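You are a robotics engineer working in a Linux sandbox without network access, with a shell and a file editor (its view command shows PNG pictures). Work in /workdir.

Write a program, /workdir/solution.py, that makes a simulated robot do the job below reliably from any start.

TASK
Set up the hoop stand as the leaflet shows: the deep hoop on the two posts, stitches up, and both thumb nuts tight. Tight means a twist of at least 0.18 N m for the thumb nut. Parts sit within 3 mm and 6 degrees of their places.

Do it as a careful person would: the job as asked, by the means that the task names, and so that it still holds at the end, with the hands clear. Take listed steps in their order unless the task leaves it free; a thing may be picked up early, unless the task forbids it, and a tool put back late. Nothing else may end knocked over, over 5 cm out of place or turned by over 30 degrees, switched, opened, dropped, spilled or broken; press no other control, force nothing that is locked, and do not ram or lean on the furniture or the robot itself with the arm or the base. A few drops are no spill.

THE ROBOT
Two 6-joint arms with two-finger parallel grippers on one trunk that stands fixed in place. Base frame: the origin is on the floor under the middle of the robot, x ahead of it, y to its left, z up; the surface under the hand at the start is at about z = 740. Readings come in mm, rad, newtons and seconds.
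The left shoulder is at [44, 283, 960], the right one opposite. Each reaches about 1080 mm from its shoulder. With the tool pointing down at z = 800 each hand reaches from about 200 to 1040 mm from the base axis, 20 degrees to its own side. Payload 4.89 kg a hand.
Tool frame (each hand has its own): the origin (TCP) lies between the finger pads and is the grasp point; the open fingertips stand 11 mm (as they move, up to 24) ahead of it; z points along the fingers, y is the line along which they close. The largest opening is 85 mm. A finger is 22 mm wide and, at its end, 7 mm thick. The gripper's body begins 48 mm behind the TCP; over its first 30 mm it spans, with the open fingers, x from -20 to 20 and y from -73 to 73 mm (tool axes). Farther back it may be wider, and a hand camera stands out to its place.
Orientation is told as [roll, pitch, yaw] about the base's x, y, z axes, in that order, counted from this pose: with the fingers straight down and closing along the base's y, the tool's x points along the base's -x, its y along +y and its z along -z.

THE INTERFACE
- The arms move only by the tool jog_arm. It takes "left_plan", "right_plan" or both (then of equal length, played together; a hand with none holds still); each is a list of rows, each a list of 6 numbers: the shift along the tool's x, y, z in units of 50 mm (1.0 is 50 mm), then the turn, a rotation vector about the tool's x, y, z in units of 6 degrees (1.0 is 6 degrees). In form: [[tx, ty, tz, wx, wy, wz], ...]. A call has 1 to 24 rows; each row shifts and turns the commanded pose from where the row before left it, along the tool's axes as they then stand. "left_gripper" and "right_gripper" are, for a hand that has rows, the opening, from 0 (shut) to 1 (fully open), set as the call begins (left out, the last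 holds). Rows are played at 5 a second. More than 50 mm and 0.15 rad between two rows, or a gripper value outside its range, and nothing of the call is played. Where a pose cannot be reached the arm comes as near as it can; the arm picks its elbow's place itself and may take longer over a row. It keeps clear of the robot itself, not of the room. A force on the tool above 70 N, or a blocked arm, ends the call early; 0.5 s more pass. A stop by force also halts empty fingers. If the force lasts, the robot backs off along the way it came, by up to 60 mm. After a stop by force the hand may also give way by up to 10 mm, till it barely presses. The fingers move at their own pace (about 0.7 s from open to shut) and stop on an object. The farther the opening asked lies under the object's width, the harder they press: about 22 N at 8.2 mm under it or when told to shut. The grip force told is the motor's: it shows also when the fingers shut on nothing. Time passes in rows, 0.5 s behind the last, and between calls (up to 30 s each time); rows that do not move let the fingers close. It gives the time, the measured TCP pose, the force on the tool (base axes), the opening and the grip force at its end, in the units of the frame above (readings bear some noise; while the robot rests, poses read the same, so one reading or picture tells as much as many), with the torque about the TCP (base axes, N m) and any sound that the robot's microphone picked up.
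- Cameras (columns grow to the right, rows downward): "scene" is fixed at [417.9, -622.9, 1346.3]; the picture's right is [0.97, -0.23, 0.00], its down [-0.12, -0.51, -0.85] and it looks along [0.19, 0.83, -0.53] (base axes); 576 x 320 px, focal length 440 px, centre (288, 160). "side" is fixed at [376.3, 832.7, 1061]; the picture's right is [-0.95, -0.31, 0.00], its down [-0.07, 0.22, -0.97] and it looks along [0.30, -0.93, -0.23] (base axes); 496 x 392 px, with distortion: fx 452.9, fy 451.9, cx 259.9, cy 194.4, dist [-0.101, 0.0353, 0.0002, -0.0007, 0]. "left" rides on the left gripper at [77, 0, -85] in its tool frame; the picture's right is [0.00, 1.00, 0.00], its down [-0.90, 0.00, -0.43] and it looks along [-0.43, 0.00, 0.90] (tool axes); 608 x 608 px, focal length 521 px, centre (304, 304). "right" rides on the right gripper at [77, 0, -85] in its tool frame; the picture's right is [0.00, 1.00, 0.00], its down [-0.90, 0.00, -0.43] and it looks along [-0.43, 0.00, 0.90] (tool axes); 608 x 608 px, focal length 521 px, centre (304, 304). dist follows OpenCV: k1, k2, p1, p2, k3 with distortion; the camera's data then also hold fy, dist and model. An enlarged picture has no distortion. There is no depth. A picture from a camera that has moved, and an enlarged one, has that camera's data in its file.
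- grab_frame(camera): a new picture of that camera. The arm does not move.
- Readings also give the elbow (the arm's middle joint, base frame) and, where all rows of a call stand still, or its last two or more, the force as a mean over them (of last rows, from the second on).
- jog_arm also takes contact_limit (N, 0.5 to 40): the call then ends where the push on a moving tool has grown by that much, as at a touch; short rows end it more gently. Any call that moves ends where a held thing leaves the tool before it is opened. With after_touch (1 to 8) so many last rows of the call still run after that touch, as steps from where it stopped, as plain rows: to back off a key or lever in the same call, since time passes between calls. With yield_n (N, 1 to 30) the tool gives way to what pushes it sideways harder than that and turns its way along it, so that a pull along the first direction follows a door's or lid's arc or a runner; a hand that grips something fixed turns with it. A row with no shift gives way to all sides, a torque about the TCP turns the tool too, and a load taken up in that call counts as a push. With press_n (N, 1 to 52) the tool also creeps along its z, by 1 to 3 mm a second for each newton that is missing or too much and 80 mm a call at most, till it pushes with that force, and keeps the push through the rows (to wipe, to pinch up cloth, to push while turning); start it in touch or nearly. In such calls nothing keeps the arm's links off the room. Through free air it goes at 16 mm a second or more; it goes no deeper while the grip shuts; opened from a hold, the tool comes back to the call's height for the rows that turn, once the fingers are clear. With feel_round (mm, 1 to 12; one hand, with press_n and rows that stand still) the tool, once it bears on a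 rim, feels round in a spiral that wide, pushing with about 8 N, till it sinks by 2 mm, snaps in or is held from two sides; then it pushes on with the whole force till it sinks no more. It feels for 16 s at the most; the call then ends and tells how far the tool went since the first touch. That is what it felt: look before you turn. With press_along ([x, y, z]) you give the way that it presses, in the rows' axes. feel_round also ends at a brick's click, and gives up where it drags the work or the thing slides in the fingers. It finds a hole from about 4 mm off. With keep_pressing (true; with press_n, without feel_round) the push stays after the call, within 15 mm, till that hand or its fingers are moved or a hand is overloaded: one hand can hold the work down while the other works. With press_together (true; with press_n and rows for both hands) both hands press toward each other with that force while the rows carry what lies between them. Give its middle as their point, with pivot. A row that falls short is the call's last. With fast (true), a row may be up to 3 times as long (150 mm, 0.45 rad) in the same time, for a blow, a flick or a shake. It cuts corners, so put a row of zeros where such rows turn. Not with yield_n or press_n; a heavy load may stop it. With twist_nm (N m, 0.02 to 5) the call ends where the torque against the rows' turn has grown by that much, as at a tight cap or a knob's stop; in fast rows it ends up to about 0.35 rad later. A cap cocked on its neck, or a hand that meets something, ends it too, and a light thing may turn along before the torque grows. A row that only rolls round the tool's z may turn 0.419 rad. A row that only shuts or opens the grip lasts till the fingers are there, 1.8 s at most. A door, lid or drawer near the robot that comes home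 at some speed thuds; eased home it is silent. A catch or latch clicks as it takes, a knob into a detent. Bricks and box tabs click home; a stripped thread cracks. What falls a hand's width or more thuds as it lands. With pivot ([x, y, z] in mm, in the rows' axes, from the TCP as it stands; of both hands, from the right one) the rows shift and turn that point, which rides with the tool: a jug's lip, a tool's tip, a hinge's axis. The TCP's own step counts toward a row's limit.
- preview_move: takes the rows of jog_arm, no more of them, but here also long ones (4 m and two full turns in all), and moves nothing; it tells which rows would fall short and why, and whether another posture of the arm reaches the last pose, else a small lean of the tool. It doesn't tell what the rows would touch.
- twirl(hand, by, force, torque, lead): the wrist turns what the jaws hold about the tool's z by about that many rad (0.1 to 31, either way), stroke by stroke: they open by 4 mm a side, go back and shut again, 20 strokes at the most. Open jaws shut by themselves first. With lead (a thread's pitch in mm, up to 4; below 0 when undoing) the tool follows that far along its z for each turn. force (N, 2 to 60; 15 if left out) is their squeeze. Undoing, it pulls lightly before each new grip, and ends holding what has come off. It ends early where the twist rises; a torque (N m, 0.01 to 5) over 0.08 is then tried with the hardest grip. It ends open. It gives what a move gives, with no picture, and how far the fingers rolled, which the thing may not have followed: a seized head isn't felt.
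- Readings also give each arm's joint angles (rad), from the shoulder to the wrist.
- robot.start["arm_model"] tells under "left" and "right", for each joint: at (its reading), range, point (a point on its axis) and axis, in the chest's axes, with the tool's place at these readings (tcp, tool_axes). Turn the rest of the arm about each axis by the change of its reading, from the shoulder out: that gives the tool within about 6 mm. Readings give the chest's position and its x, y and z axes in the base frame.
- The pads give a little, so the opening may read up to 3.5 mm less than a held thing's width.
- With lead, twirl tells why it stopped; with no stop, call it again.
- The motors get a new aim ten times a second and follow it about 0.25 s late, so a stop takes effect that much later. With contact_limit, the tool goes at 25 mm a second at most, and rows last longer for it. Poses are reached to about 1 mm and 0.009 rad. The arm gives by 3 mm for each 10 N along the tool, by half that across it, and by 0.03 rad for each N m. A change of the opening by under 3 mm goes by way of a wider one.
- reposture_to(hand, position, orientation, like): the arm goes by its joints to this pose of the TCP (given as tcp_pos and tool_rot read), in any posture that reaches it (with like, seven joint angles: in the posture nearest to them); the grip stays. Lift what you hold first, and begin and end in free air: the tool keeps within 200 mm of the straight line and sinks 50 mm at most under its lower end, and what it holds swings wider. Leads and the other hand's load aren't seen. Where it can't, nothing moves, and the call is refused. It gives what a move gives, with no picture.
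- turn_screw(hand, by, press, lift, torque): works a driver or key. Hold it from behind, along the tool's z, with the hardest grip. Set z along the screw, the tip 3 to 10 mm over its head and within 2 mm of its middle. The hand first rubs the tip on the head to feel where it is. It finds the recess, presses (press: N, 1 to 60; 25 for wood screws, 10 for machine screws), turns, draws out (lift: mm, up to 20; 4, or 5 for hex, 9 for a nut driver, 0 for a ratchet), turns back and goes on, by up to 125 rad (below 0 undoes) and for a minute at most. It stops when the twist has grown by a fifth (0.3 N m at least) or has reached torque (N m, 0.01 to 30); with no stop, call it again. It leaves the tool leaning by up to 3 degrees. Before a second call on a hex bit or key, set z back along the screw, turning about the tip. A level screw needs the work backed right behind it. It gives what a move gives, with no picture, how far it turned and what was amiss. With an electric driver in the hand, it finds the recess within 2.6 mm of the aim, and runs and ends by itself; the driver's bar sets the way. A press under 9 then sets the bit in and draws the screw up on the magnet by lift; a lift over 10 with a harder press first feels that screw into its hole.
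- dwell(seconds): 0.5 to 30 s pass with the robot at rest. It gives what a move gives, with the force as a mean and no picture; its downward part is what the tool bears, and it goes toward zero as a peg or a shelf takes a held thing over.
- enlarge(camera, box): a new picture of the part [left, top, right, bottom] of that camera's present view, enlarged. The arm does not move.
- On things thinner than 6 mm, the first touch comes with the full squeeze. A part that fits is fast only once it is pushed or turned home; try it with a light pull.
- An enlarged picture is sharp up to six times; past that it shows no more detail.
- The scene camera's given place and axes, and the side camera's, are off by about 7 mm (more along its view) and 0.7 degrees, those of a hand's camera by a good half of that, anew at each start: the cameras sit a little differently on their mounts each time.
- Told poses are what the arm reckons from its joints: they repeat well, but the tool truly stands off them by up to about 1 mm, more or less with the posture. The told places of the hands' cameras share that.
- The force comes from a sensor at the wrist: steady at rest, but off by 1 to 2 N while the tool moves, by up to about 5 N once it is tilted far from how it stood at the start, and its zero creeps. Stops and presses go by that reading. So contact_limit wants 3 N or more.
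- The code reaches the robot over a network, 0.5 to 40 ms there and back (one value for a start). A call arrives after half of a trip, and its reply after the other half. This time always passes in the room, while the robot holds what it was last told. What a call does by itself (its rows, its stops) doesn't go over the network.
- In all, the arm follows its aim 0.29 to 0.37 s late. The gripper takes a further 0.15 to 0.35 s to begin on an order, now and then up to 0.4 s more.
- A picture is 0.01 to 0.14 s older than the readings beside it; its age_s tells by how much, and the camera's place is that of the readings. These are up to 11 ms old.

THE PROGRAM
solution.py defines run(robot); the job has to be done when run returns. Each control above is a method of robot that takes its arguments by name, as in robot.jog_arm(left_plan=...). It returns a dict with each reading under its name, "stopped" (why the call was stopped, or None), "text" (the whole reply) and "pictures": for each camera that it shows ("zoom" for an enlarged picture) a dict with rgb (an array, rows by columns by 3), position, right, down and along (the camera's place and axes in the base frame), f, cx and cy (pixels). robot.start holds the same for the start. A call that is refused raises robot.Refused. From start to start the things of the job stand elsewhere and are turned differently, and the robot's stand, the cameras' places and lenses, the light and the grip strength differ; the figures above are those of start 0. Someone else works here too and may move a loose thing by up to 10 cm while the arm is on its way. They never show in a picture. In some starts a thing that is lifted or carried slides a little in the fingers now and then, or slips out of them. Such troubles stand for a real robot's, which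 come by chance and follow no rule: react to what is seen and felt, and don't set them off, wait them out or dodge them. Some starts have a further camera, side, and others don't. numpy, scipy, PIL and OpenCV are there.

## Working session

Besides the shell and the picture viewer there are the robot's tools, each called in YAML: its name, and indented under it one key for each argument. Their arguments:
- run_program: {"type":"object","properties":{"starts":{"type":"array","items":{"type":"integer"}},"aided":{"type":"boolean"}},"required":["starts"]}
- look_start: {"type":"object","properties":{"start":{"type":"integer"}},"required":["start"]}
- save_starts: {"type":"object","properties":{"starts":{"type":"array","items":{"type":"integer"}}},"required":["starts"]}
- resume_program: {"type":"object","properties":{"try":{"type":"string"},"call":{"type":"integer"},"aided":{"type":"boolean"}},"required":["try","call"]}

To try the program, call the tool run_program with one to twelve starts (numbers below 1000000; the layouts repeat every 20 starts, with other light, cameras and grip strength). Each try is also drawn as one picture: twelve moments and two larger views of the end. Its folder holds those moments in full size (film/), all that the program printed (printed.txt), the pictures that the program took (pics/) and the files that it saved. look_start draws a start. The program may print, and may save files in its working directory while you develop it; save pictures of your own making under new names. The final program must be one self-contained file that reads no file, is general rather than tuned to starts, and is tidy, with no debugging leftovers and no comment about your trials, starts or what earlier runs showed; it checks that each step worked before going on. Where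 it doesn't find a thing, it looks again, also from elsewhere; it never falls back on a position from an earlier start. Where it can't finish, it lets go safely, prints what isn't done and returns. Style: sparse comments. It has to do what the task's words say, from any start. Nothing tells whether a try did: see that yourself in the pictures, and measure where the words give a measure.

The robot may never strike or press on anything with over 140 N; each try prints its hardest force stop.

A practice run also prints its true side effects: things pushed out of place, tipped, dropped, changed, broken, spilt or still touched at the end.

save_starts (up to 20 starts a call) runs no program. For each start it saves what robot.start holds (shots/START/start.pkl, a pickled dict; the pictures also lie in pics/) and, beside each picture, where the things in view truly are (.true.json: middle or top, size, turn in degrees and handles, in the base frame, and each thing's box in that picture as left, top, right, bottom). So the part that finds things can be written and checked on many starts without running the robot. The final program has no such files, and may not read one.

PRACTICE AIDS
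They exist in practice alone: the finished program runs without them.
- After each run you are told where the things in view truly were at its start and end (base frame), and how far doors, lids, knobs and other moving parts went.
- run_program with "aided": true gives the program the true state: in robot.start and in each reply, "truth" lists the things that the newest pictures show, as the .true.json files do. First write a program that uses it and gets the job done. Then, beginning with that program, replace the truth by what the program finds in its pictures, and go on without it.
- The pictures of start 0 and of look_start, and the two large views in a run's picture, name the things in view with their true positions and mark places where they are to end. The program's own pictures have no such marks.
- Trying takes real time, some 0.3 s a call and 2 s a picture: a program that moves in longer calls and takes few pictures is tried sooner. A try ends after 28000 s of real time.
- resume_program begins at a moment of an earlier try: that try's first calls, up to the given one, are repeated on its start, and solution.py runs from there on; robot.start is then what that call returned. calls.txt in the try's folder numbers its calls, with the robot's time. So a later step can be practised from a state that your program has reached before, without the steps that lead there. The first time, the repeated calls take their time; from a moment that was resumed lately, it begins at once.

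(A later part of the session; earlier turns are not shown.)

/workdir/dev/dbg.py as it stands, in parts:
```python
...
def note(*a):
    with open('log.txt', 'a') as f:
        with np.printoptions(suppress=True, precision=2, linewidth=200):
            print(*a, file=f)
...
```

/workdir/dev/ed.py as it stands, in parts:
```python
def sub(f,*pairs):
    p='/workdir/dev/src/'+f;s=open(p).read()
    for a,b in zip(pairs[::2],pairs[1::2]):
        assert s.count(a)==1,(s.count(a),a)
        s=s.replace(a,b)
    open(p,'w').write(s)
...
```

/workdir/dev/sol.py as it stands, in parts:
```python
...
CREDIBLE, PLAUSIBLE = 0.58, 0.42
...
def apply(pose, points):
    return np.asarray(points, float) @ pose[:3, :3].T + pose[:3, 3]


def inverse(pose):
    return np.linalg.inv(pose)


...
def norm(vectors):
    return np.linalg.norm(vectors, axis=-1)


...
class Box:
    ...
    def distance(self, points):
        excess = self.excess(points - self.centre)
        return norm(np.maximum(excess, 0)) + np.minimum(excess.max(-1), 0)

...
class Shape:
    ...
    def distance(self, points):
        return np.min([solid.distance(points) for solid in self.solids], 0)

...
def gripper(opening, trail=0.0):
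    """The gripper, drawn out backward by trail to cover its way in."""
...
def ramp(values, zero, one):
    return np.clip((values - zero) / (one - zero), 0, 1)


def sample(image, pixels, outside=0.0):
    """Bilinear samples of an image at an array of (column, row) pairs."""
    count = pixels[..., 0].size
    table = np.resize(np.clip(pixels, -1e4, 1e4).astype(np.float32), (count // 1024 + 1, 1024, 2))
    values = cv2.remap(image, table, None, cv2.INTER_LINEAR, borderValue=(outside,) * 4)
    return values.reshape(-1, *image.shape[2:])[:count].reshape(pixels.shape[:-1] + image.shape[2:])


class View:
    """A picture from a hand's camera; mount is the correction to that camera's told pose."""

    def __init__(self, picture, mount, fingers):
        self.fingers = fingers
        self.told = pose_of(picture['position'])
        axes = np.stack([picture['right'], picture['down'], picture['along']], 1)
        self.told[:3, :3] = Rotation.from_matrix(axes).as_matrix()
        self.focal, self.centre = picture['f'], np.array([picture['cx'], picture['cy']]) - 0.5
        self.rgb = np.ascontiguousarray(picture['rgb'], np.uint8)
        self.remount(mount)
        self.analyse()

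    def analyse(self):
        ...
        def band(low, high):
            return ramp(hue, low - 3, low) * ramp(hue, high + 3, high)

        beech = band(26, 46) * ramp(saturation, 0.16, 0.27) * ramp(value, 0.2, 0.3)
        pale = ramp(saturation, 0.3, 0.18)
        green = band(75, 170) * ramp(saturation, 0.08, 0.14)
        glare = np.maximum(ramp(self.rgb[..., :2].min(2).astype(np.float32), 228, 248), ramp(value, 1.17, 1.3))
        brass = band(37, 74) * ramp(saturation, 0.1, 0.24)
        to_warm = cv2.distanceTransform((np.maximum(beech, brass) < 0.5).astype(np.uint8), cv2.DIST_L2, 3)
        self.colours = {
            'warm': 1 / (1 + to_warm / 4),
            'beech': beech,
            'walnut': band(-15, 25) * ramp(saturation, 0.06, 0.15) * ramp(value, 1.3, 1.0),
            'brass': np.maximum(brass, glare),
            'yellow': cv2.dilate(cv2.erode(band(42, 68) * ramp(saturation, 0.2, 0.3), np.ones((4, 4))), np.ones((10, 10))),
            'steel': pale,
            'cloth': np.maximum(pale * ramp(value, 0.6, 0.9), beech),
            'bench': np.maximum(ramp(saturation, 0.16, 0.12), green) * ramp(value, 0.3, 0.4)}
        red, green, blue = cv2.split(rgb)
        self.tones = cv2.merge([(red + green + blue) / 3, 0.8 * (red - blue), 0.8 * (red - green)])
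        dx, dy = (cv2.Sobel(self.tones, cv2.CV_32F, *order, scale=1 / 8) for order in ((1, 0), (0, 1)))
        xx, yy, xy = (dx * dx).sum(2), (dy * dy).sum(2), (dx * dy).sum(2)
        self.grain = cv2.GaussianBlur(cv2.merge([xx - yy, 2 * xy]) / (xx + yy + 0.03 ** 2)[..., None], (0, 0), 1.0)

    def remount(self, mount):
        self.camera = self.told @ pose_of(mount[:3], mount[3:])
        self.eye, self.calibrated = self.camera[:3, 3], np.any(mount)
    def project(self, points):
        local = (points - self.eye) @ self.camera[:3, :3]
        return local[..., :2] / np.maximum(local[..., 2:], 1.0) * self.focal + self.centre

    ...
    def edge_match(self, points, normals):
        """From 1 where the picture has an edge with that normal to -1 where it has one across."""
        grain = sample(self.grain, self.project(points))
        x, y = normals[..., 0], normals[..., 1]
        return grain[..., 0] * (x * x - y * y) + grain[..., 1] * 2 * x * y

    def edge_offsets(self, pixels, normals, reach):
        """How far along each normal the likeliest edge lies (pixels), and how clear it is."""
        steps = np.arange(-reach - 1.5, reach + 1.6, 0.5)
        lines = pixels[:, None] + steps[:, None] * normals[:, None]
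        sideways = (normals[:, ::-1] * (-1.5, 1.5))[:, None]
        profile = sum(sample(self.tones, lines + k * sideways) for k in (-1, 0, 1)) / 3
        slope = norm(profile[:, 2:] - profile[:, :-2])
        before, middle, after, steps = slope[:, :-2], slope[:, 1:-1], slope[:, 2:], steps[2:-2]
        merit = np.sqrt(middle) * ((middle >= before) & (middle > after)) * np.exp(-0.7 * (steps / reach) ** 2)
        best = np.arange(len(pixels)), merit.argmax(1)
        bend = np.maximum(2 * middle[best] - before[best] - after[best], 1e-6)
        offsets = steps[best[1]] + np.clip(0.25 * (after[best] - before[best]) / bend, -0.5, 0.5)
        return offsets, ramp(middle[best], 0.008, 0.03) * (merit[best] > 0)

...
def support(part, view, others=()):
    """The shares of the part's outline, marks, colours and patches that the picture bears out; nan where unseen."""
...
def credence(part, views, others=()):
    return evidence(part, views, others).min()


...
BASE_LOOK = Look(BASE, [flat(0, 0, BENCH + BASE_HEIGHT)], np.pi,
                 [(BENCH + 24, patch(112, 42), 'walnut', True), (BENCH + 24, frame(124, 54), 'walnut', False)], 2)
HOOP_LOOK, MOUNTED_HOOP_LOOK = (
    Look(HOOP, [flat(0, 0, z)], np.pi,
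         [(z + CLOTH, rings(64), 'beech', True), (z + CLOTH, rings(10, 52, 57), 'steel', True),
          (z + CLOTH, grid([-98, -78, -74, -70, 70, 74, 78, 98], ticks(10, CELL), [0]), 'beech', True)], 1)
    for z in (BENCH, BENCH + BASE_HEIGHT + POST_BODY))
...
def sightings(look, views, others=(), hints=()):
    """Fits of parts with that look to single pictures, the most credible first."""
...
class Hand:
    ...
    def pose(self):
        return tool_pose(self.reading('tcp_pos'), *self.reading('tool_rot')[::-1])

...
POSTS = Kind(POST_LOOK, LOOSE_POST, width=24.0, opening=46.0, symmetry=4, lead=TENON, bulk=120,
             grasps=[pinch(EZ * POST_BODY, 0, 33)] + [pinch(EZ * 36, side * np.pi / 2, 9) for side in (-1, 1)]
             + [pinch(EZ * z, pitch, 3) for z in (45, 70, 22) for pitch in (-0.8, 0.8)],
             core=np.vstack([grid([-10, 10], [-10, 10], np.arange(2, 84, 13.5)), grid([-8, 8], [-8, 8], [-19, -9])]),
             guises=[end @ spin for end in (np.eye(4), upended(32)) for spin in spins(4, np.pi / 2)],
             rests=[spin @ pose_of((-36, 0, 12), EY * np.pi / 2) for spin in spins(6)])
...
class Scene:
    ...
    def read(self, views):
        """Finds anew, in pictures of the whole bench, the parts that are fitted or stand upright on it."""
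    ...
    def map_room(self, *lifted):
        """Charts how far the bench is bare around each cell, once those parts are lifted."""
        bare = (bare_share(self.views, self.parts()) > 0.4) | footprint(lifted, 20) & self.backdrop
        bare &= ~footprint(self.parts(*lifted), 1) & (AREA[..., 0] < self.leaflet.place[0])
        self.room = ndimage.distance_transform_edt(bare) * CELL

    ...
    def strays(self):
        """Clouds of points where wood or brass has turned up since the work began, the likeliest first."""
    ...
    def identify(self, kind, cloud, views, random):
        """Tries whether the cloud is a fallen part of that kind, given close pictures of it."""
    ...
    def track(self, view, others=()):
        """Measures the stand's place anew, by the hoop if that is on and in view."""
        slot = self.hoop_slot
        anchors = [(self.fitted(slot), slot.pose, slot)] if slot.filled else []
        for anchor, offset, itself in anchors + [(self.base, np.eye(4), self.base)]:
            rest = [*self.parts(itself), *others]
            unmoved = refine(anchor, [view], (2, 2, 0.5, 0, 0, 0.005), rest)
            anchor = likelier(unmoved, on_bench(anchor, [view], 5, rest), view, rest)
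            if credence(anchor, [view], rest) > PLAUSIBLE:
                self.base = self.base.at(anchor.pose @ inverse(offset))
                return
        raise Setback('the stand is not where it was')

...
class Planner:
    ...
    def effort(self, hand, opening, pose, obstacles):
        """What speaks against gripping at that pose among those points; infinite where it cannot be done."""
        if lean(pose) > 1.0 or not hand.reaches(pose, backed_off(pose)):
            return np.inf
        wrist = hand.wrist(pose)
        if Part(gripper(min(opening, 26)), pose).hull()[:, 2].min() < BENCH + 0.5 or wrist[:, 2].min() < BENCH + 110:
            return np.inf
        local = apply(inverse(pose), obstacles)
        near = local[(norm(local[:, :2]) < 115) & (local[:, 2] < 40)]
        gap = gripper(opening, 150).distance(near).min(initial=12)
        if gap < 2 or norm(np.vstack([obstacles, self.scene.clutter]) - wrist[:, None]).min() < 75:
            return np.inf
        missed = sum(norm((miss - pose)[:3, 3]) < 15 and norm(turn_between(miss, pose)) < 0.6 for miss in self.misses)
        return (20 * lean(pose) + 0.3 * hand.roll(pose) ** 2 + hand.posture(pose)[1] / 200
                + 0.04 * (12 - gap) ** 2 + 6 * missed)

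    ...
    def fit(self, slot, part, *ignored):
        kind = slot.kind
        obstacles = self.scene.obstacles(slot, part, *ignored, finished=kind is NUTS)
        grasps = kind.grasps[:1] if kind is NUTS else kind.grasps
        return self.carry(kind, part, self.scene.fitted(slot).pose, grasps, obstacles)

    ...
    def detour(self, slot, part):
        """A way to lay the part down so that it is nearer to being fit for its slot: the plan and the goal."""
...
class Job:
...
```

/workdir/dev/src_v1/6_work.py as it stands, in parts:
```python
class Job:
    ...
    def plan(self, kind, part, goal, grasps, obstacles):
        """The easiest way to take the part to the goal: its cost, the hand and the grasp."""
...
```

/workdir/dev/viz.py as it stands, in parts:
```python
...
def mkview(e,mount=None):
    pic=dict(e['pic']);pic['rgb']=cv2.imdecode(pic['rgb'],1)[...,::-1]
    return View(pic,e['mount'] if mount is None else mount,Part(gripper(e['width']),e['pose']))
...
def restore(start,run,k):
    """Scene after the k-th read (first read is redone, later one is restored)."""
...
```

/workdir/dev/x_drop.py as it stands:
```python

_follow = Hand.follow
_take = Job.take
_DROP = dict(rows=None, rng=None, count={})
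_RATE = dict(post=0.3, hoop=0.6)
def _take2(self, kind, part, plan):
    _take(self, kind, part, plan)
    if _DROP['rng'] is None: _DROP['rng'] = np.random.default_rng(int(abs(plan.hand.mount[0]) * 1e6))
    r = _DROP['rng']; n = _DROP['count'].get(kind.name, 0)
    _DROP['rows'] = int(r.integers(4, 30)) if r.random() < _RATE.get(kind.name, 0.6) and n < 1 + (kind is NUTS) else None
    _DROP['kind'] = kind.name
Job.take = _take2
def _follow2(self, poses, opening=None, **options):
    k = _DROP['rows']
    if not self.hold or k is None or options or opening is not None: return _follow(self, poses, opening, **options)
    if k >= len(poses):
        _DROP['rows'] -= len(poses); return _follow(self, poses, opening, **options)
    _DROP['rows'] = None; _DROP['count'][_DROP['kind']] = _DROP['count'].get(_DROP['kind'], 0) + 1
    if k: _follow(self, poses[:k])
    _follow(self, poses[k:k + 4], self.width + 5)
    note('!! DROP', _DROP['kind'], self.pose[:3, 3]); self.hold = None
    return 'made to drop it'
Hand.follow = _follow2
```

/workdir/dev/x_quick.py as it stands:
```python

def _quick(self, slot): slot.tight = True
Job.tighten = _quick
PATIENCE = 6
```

View /workdir/dev/v.png

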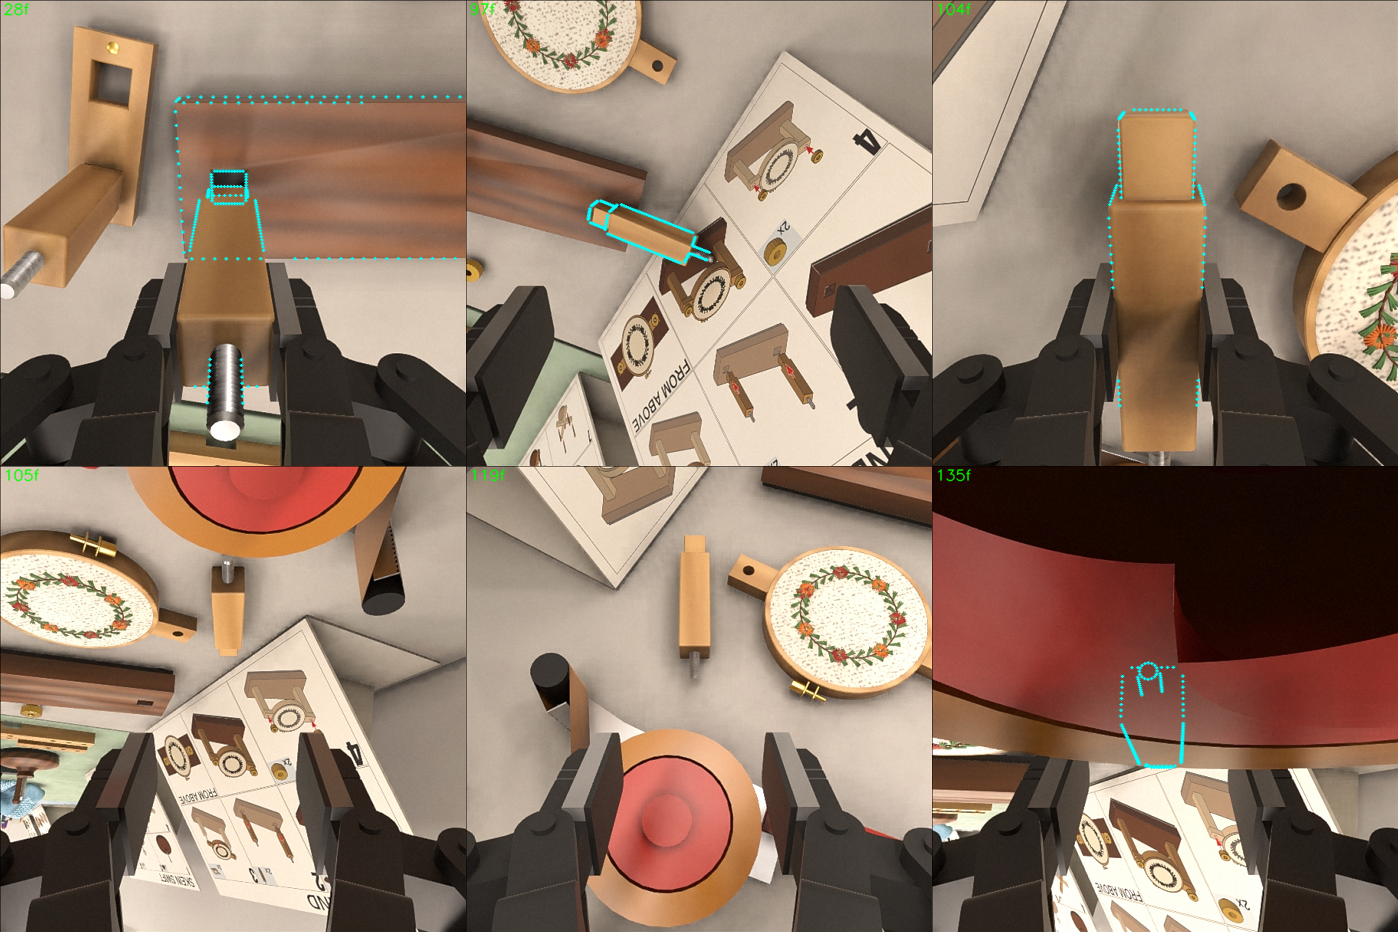

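```bash
cd /workdir/dev; export OMP_NUM_THREADS=1; grep -n "sample(\|\.tones\|\.grain\|\.colours" src/*.py viz.py | cut -c1-140; cat > e1.py <<'EOF'
from ed import *
sub('2_vision.py',
"def sample(image, pixels, outside=0.0):", "def sample(image, pixels):",
"cv2.INTER_LINEAR, borderValue=(outside,) * 4)", "cv2.INTER_LINEAR)",
'''that camera's told pose."""

''', '''that camera's told pose."""

    LEVELS = 4096

''',
"        self.colours = {\n", "        yellow = cv2.erode(band(42, 68) * ramp(saturation, 0.2, 0.3), np.ones((4, 4)))\n        colours = {\n",
"cv2.dilate(cv2.erode(band(42, 68) * ramp(saturation, 0.2, 0.3), np.ones((4, 4))), np.ones((10, 10)))", "cv2.dilate(yellow, np.ones((10, 10)))",
"        self.tones = cv2.merge(", "        tones = cv2.merge(",
"cv2.Sobel(self.tones,", "cv2.Sobel(tones,",
'''        self.grain = cv2.GaussianBlur(cv2.merge([xx - yy, 2 * xy]) / (xx + yy + 0.03 ** 2)[..., None], (0, 0), 1.0)
''','''        grain = cv2.GaussianBlur(cv2.merge([xx - yy, 2 * xy]) / (xx + yy + 0.03 ** 2)[..., None], (0, 0), 1.0)
        self.colours = {name: np.uint8(255 * shares + 0.5) for name, shares in colours.items()}
        self.tones, self.grain = np.int16(self.LEVELS * tones), np.int16(self.LEVELS * grain)
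''',
"        grain = sample(self.grain, self.project(points))\n", "        grain = sample(self.grain, self.project(points)) / self.LEVELS\n",
"sum(sample(self.tones, lines + k * sideways) for k in (-1, 0, 1)) / 3", "sum(sample(self.tones, lines + k * sideways) / self.LEVELS for k in (-1, 0, 1)) / 3")
sub('5_job.py', "            if credence(anchor, [view], rest) > PLAUSIBLE:\n", "            outline = support(anchor, view, rest)[0]\n            if outline > PLAUSIBLE:\n")
sub('6_work.py',
'''        local = apply(inverse(pose), obstacles)
        near = local[(norm(local[:, :2]) < 115) & (local[:, 2] < 40)]
        gap = gripper(opening, 150).distance(near).min(initial=12)
''','''        # The clutter's shape is known only roughly, so just the gripper's body has to keep out of it.
        local, rough = apply(inverse(pose), obstacles), apply(inverse(pose), self.scene.clutter)
        near = np.vstack([local[local[:, 2] < 40], rough[rough[:, 2] < -40]])
        gap = gripper(opening, 150).distance(near[norm(near[:, :2]) < 115]).min(initial=12)
''')
EOF
python3 e1.py; cat >> dbg2.py <<'EOF'
import resource as _rs
_run0 = Job.run
def _run1(self):
    _run0(self); note('PEAK MB', _rs.getrusage(_rs.RUSAGE_SELF).ru_maxrss // 1024, 'cpu', int(_tm.process_time()))
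Job.run = _run1
EOF
cd ..; sh dev/build.sh dev/dbg.py dev/dbg2.py dev/x_quick.py dev/x_drop.py; cd dev; cat > t15.py <<'EOF'
from viz import *
import sol,resource,tracemalloc
def mb(t): print(t, resource.getrusage(resource.RUSAGE_SELF).ru_maxrss//1024, [x//2**20 for x in tracemalloc.get_traced_memory()], round(time.process_time()));tracemalloc.reset_peak()
tracemalloc.start();mb('start')
sc,pl,L,last=restore(114,22,4);mb('restore')
V=[mkview(e) for e in L[:2]];sightings(HOOP_LOOK,V);mb('uncal hoop');sightings(BASE_LOOK,V);mb('uncal base')
sc.read(sc.views);mb('read');cl=sc.strays();mb('strays')
V=[mkview(e) for e in L[last+1:last+6]];mb('views')
sc.identify(POSTS,cl[0],V,np.random.default_rng(0));mb('identify');sc.map_room();mb('room')
p=sc.loose[POSTS][0];print(pl.fit(sc.slots[1],p).cost);sc.map_room(p);plan,goal=pl.detour(sc.slots[1],p);print(plan.cost,goal);mb('plan')
EOF
python3 t15.py
```

```text
src/2_vision.py:9:def sample(image, pixels, outside=0.0):
src/2_vision.py:50:        self.colours = {
src/2_vision.py:60:        self.tones = cv2.merge([(red + green + blue) / 3, 0.8 * (red - blue), 0.8 * (red - green)])
src/2_vision.py:61:        dx, dy = (cv2.Sobel(self.tones, cv2.CV_32F, *order, scale=1 / 8) for order in ((1, 0), (0, 1)))
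src/2_vision.py:63:        self.grain = cv2.GaussianBlur(cv2.merge([xx - yy, 2 * xy]) / (xx + yy + 0.03 ** 2)[..., None], (0, 0), 1.0)
src/2_vision.py:97:        grain = sample(self.grain, self.project(points))
src/2_vision.py:106:        profile = sum(sample(self.tones, lines + k * sideways) for k in (-1, 0, 1)) / 3
src/2_vision.py:116:        return sample(self.colours[name], self.project(points))
src/3_search.py:109:    return sample(chart.astype(np.float32), (points - AREA[0, 0])[..., 1::-1] / CELL)
start 98 [0, 0] 0
restore 330 [93, 202] 3
uncal hoop 390 [108, 172] 5
uncal base 390 [108, 155] 7
read 390 [108, 124] 64
strays 393 [113, 236] 77
views 393 [135, 204] 77
identify 415 [135, 236] 105
room 415 [136, 161] 106Traceback (most recent call last):
  File "/workdir/dev/t15.py", line 10, in <module>
    p=sc.loose[POSTS][0];print(pl.fit(sc.slots[1],p).cost);sc.map_room(p);plan,goal=pl.detour(sc.slots[1],p);print(plan.cost,goal);mb('plan')
      ~~~~~~~~~~~~~~~^^^
IndexError: list index out of range
```

```bash
cd /workdir/dev; export OMP_NUM_THREADS=1; cat > e1.py <<'EOF'
from ed import *
sub('2_vision.py', "sample(self.colours[name], self.project(points))", "sample(self.colours[name], self.project(points)) / 255")
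EOF
python3 e1.py; cd ..; sh dev/build.sh dev/dbg.py dev/dbg2.py dev/x_quick.py dev/x_drop.py; cd dev; python3 t15.py; sed -n 1,270p src/1_shapes.py
```

```text
start 98 [0, 0] 0
restore 329 [93, 202] 3
uncal hoop 396 [108, 172] 6
uncal base 396 [108, 155] 8
read 396 [108, 132] 66
strays 396 [108, 183] 69
views 396 [130, 199] 70
identify 396 [130, 134] 103
room 396 [131, 156] 105
inf
11.684215075876377 [[ -0.00   0.87  -0.50 891.39]
 [ -0.00  -0.50  -0.87 329.12]
 [ -1.00   0.00   0.00 752.00]
 [  0.00   0.00   0.00   1.00]]
plan 396 [132, 158] 108
"""Assembles the hoop stand: posts into the base, hoop onto the studs, thumb nuts tight.

Lengths are in mm, angles in rad; poses are 4x4 matrices in the base frame.
"""
import collections
import contextlib
import functools
import itertools

import cv2
import numpy as np
from scipy import ndimage
from scipy.optimize import least_squares
from scipy.spatial.transform import Rotation

BENCH = 740.0
BASE_HEIGHT = 30.0
SPAN = 88.0
TENON, POST_BODY, STUD_TIP = 20.0, 85.0, 107.0
TAB, CLOTH = 14.0, 16.0
NUT_HEIGHT, NUT_RADIUS, PITCH = 14.0, 13.5, 1.25
OPEN = 85.0
CLEAR = 920.0
HOVER = 26.0
STEEP = 1.36
CREDIBLE, PLAUSIBLE = 0.58, 0.42
TWISTS = (0.28, 0.25, 0.22)
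PATIENCE = 15
EX, EY, EZ = np.eye(3)


class Setback(Exception):
    """A step did not work out; it may be tried again after a fresh look."""


# ---------------------------------------------------------------- poses

def pose_of(place=(0, 0, 0), turn=(0, 0, 0)):
    pose = np.eye(4)
    pose[:3, :3] = Rotation.from_rotvec(np.array(turn, float)).as_matrix()
    pose[:3, 3] = place
    return pose


def flat(x, y, z, yaw=0.0):
    return pose_of((x, y, z), EZ * yaw)


def tool_pose(place, yaw, pitch=0.0, roll=0.0):
    pose = pose_of(place)
    pose[:3, :3] = Rotation.from_euler('xyz', [roll, pitch, yaw]).as_matrix() @ np.diag([-1.0, 1.0, -1.0])
    return pose


def apply(pose, points):
    return np.asarray(points, float) @ pose[:3, :3].T + pose[:3, 3]


def inverse(pose):
    return np.linalg.inv(pose)


def shifted(pose, offset):
    return pose_of(offset) @ pose


def backed_off(pose, height=CLEAR):
    """The tool pose drawn back along its axis to that height, if it is lower."""
    return pose @ pose_of(EZ * max(height - pose[2, 3], 0) / pose[2, 2])


def lean(pose):
    return np.arccos(np.clip(-pose[2, 2], -1, 1))


def turned(pose, turn, centre):
    return pose_of(centre, turn) @ pose_of(-np.asarray(centre)) @ pose


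def upended(z):
    return pose_of(EZ * 2 * z, EX * np.pi)


def turn_between(a, b):
    return Rotation.from_matrix(b[:3, :3] @ a[:3, :3].T).as_rotvec()


def bearing(vector):
    return np.arctan2(vector[1], vector[0])


def wrap(angle, period=2 * np.pi):
    return (angle + period / 2) % period - period / 2


def norm(vectors):
    return np.linalg.norm(vectors, axis=-1)


def unit(vectors):
    return vectors / np.maximum(norm(vectors), 1e-9)[..., None]


def spokes(count):
    angles = np.arange(count) * 2 * np.pi / count
    return np.c_[np.cos(angles), np.sin(angles), np.zeros(count)]


def spread(half, spacing):
    """Evenly spaced samples within [-half, half], clear of the ends."""
    count = max(2, int(round(2 * half / spacing)))
    return (np.arange(count) + 0.5) * 2 * half / count - half


def grid(*axes):
    return np.stack(np.meshgrid(*axes, indexing='ij'), -1).reshape(-1, len(axes)).astype(float)


# ---------------------------------------------------------------- shapes

class Box:
    def __init__(self, centre, half, colour=None, bevel=0.0, spacing=2.5):
        self.centre, self.half = np.array(centre, float), np.array(half, float)
        self.colour, self.bevel, self.spacing = colour, bevel, spacing

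    def excess(self, local):
        return np.abs(local) - self.half

    def distance(self, points):
        excess = self.excess(points - self.centre)
        return norm(np.maximum(excess, 0)) + np.minimum(excess.max(-1), 0)

    def span(self, origin, rays, grow):
        half = self.half + grow
        ends = (np.array([-half, half])[:, None] - origin) / np.where(np.abs(rays) < 1e-9, 1e-9, rays)
        return ends.min(0).max(-1), ends.max(0).min(-1)

    def hides(self, eye, points, grow):
        enter, leave = self.span(eye - self.centre, points - eye, grow - 0.5 * self.bevel)
        return (enter < leave) & (enter < 1) & (enter > 0)

    def rims(self):
        """Yields edge samples as (points, the normals of the two faces, how far those extend)."""
        axes, core = np.eye(3), self.half - self.bevel
        for i, j, k in ((0, 1, 2), (1, 2, 0), (2, 0, 1)):
            for a, b in itertools.product((-axes[j], axes[j]), (-axes[k], axes[k])):
                points = np.outer(spread(core[i] - 1, self.spacing), axes[i]) + (a + b) * core
                yield points + self.centre, a + 0 * points, b + 0 * points, 2 * core[k], 2 * core[j]

    def edges(self, eye, focal):
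        """Yields (points, tangents) on the outline and on the creases that stand clear of it."""
        for points, a, b, extent_a, extent_b in self.rims():
            sight, scale = unit(eye - points), focal / norm(eye - points)
            seen_a, seen_b = (sight * a).sum(1), (sight * b).sum(1)
            tangents = np.cross(a, b)
            outward = unit(np.cross(tangents, sight))
            outward *= np.sign((outward * (a + b)).sum(1))[:, None]
            keep = seen_a * seen_b < 0
            if self.bevel < 1:
                keep |= np.minimum(seen_a * extent_a, seen_b * extent_b) * scale > 7
            outward[seen_a * seen_b >= 0] = unit(a + b)[seen_a * seen_b >= 0]
            yield (points + self.bevel * outward)[keep], tangents[keep]

    def skin(self, spacing, inset=0.0):
        """Points on the faces, that far from their borders."""
        faces = []
        for axis in range(3):
            ticks = [np.linspace(inset - h, h - inset, int(2 * (h - inset) / spacing) + 2) for h in self.half]
            ticks[axis] = [-self.half[axis], self.half[axis]]
            faces.append(grid(*ticks))
        return np.vstack(faces) + self.centre


class Drum(Box):
    """A cylinder along z."""

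    def __init__(self, radius, low, high, colour=None, spacing=2.0):
        super().__init__((0, 0, (low + high) / 2), (radius, radius, (high - low) / 2), colour, 0.0, spacing)

    def excess(self, local):
        return np.stack([norm(local[..., :2]), np.abs(local[..., 2])], -1) - self.half[1:]

    def span(self, origin, rays, grow):
        enter, leave = super().span(origin, rays, grow)
        a, b = (rays[:, :2] ** 2).sum(1) + 1e-9, rays[:, :2] @ origin[:2]
        root = np.sqrt(np.maximum(b * b - a * (origin[:2] @ origin[:2] - (self.half[0] + grow) ** 2), 0))
        return np.maximum(enter, (-b - root) / a), np.minimum(leave, (-b + root) / a)

    def rims(self):
        radius, _, height = self.half
        radial = spokes(int(2 * np.pi * radius / self.spacing))
        for cap in (-EZ, EZ):
            yield self.centre + radial * radius + cap * height, cap + 0 * radial, radial, 2 * radius, 2 * height

    def edges(self, eye, focal):
        radius, _, height = self.half
        if self.colour != 'steel':
            yield from super().edges(eye, focal)
        if norm(eye[:2]) > radius + 0.2 * norm(eye - self.centre):
            for angle in bearing(eye) + np.array([-1, 1]) * np.arccos(radius / norm(eye[:2])):
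                points = grid([radius * np.cos(angle)], [radius * np.sin(angle)], spread(height - 1, self.spacing))
                yield points + self.centre, EZ + 0 * points

    def skin(self, spacing, inset=0.0):
        radius, _, height = self.half
        rings = [(radius, z) for z in np.linspace(inset - height, height - inset, int(2 * height / spacing) + 2)]
        rings += itertools.product(np.arange(radius - inset, 0, -spacing), (-height, height))
        return np.vstack([spokes(int(2 * np.pi * r / spacing) + 4) * r + EZ * z for r, z in rings]) + self.centre


def circle(x, z, radius, count, facing=EZ):
    radial = spokes(count)
    return radial * radius + (x, 0, z), np.cross(EZ, radial), facing


def square(x, z, half, spacing):
    along = spread(half - 1, spacing)
    tangents = np.repeat(spokes(4), len(along), 0)
    return tangents * np.tile(along, 4)[:, None] + np.cross(tangents, EZ) * half + (x, 0, z), tangents, EZ


class Shape:
    """Solids, marks (rims of holes: points, tangents, facing) and patches (points, colour, facing)."""

    def __init__(self, name, solids, marks=(), patches=()):
        self.name, self.solids, self.marks, self.patches = name, solids, marks, patches

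    def skins(self):
        return [solid.skin(2.5 * solid.spacing, min(3.0, solid.half.min())) for solid in self.solids]

    def hull(self):
        return np.vstack([solid.skin(max(4.0, 0.7 * solid.spacing)) for solid in self.solids])

    def distance(self, points):
        return np.min([solid.distance(points) for solid in self.solids], 0)

    def hides(self, eye, points, grow=-0.4):
        return np.any([solid.hides(eye, points, grow) for solid in self.solids], 0)

    def edges(self, eye, focal):
        """Visible edge samples: points, tangents, and which of them lie on marks."""
        lines = [line for solid in self.solids if solid.colour for line in solid.edges(eye, focal)]
        first_mark = sum(len(points) for points, _ in lines)
        lines += [(points, tangents) for points, tangents, facing in self.marks if unit(eye - points[0]) @ facing > 0.25]
        points, tangents = (np.vstack(column) for column in zip(*lines))
        seen = ~self.hides(eye, points)
        return points[seen], tangents[seen], (np.arange(len(points)) >= first_mark)[seen]


BASE = Shape('base',
             [Box((0, 0, -12), (115, 45, 12), 'walnut', 0.0, 7.0), Box((0, 0, -27), (112, 42, 3))],
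             [square(side * SPAN, 0, 9.5, 1.5) for side in (-1, 1)])
POST, LOOSE_POST = (Shape('post',
                          [Box((0, 0, POST_BODY / 2), (12, 12, POST_BODY / 2), 'beech', 1.5),
                           Box((0, 0, 1 - TENON / 2), (9, 9, TENON / 2 + 1), tenon_colour, 1.0, 1.5),
                           Drum(3.9, POST_BODY, STUD_TIP - 1, 'steel')],
                          [circle(0, STUD_TIP, 3.0, 16)]) for tenon_colour in (None, 'beech'))
HOOP = Shape('hoop',
             [Drum(66, 0, CLOTH, 'cloth', 6.0), Box((0, 0, 8), (15, 77, 5))]
             + [Box((side * 82, 0, TAB / 2), (19, 12, TAB / 2), 'beech', 0.0, 2.0) for side in (-1, 1)],
             [circle(0, CLOTH, 62, 64), circle(0, 0, 58, 64, -EZ)]
             + [circle(x, z, 4.7, 28, facing) for x in (-SPAN, SPAN) for z, facing in ((TAB, EZ), (0, -EZ))],
             [(spokes(64) * 60 + EZ * CLOTH, 'steel', EZ), (spokes(64) * 61, 'beech', -EZ)])
NUT = Shape('thumb nut',
            [Drum(NUT_RADIUS, 4, NUT_HEIGHT, 'brass'), Drum(8, 0, 4, 'brass')],
            [circle(0, NUT_HEIGHT, 4.7, 28), circle(0, 0, 4.7, 28, -EZ)])
RACK = Shape('rack', [Box((0, 0, 8), (52, 19, 8))])
LEAFLET = Shape('leaflet', [Box((1, 0, 170), (1, 600, 170), spacing=20.0)])
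```

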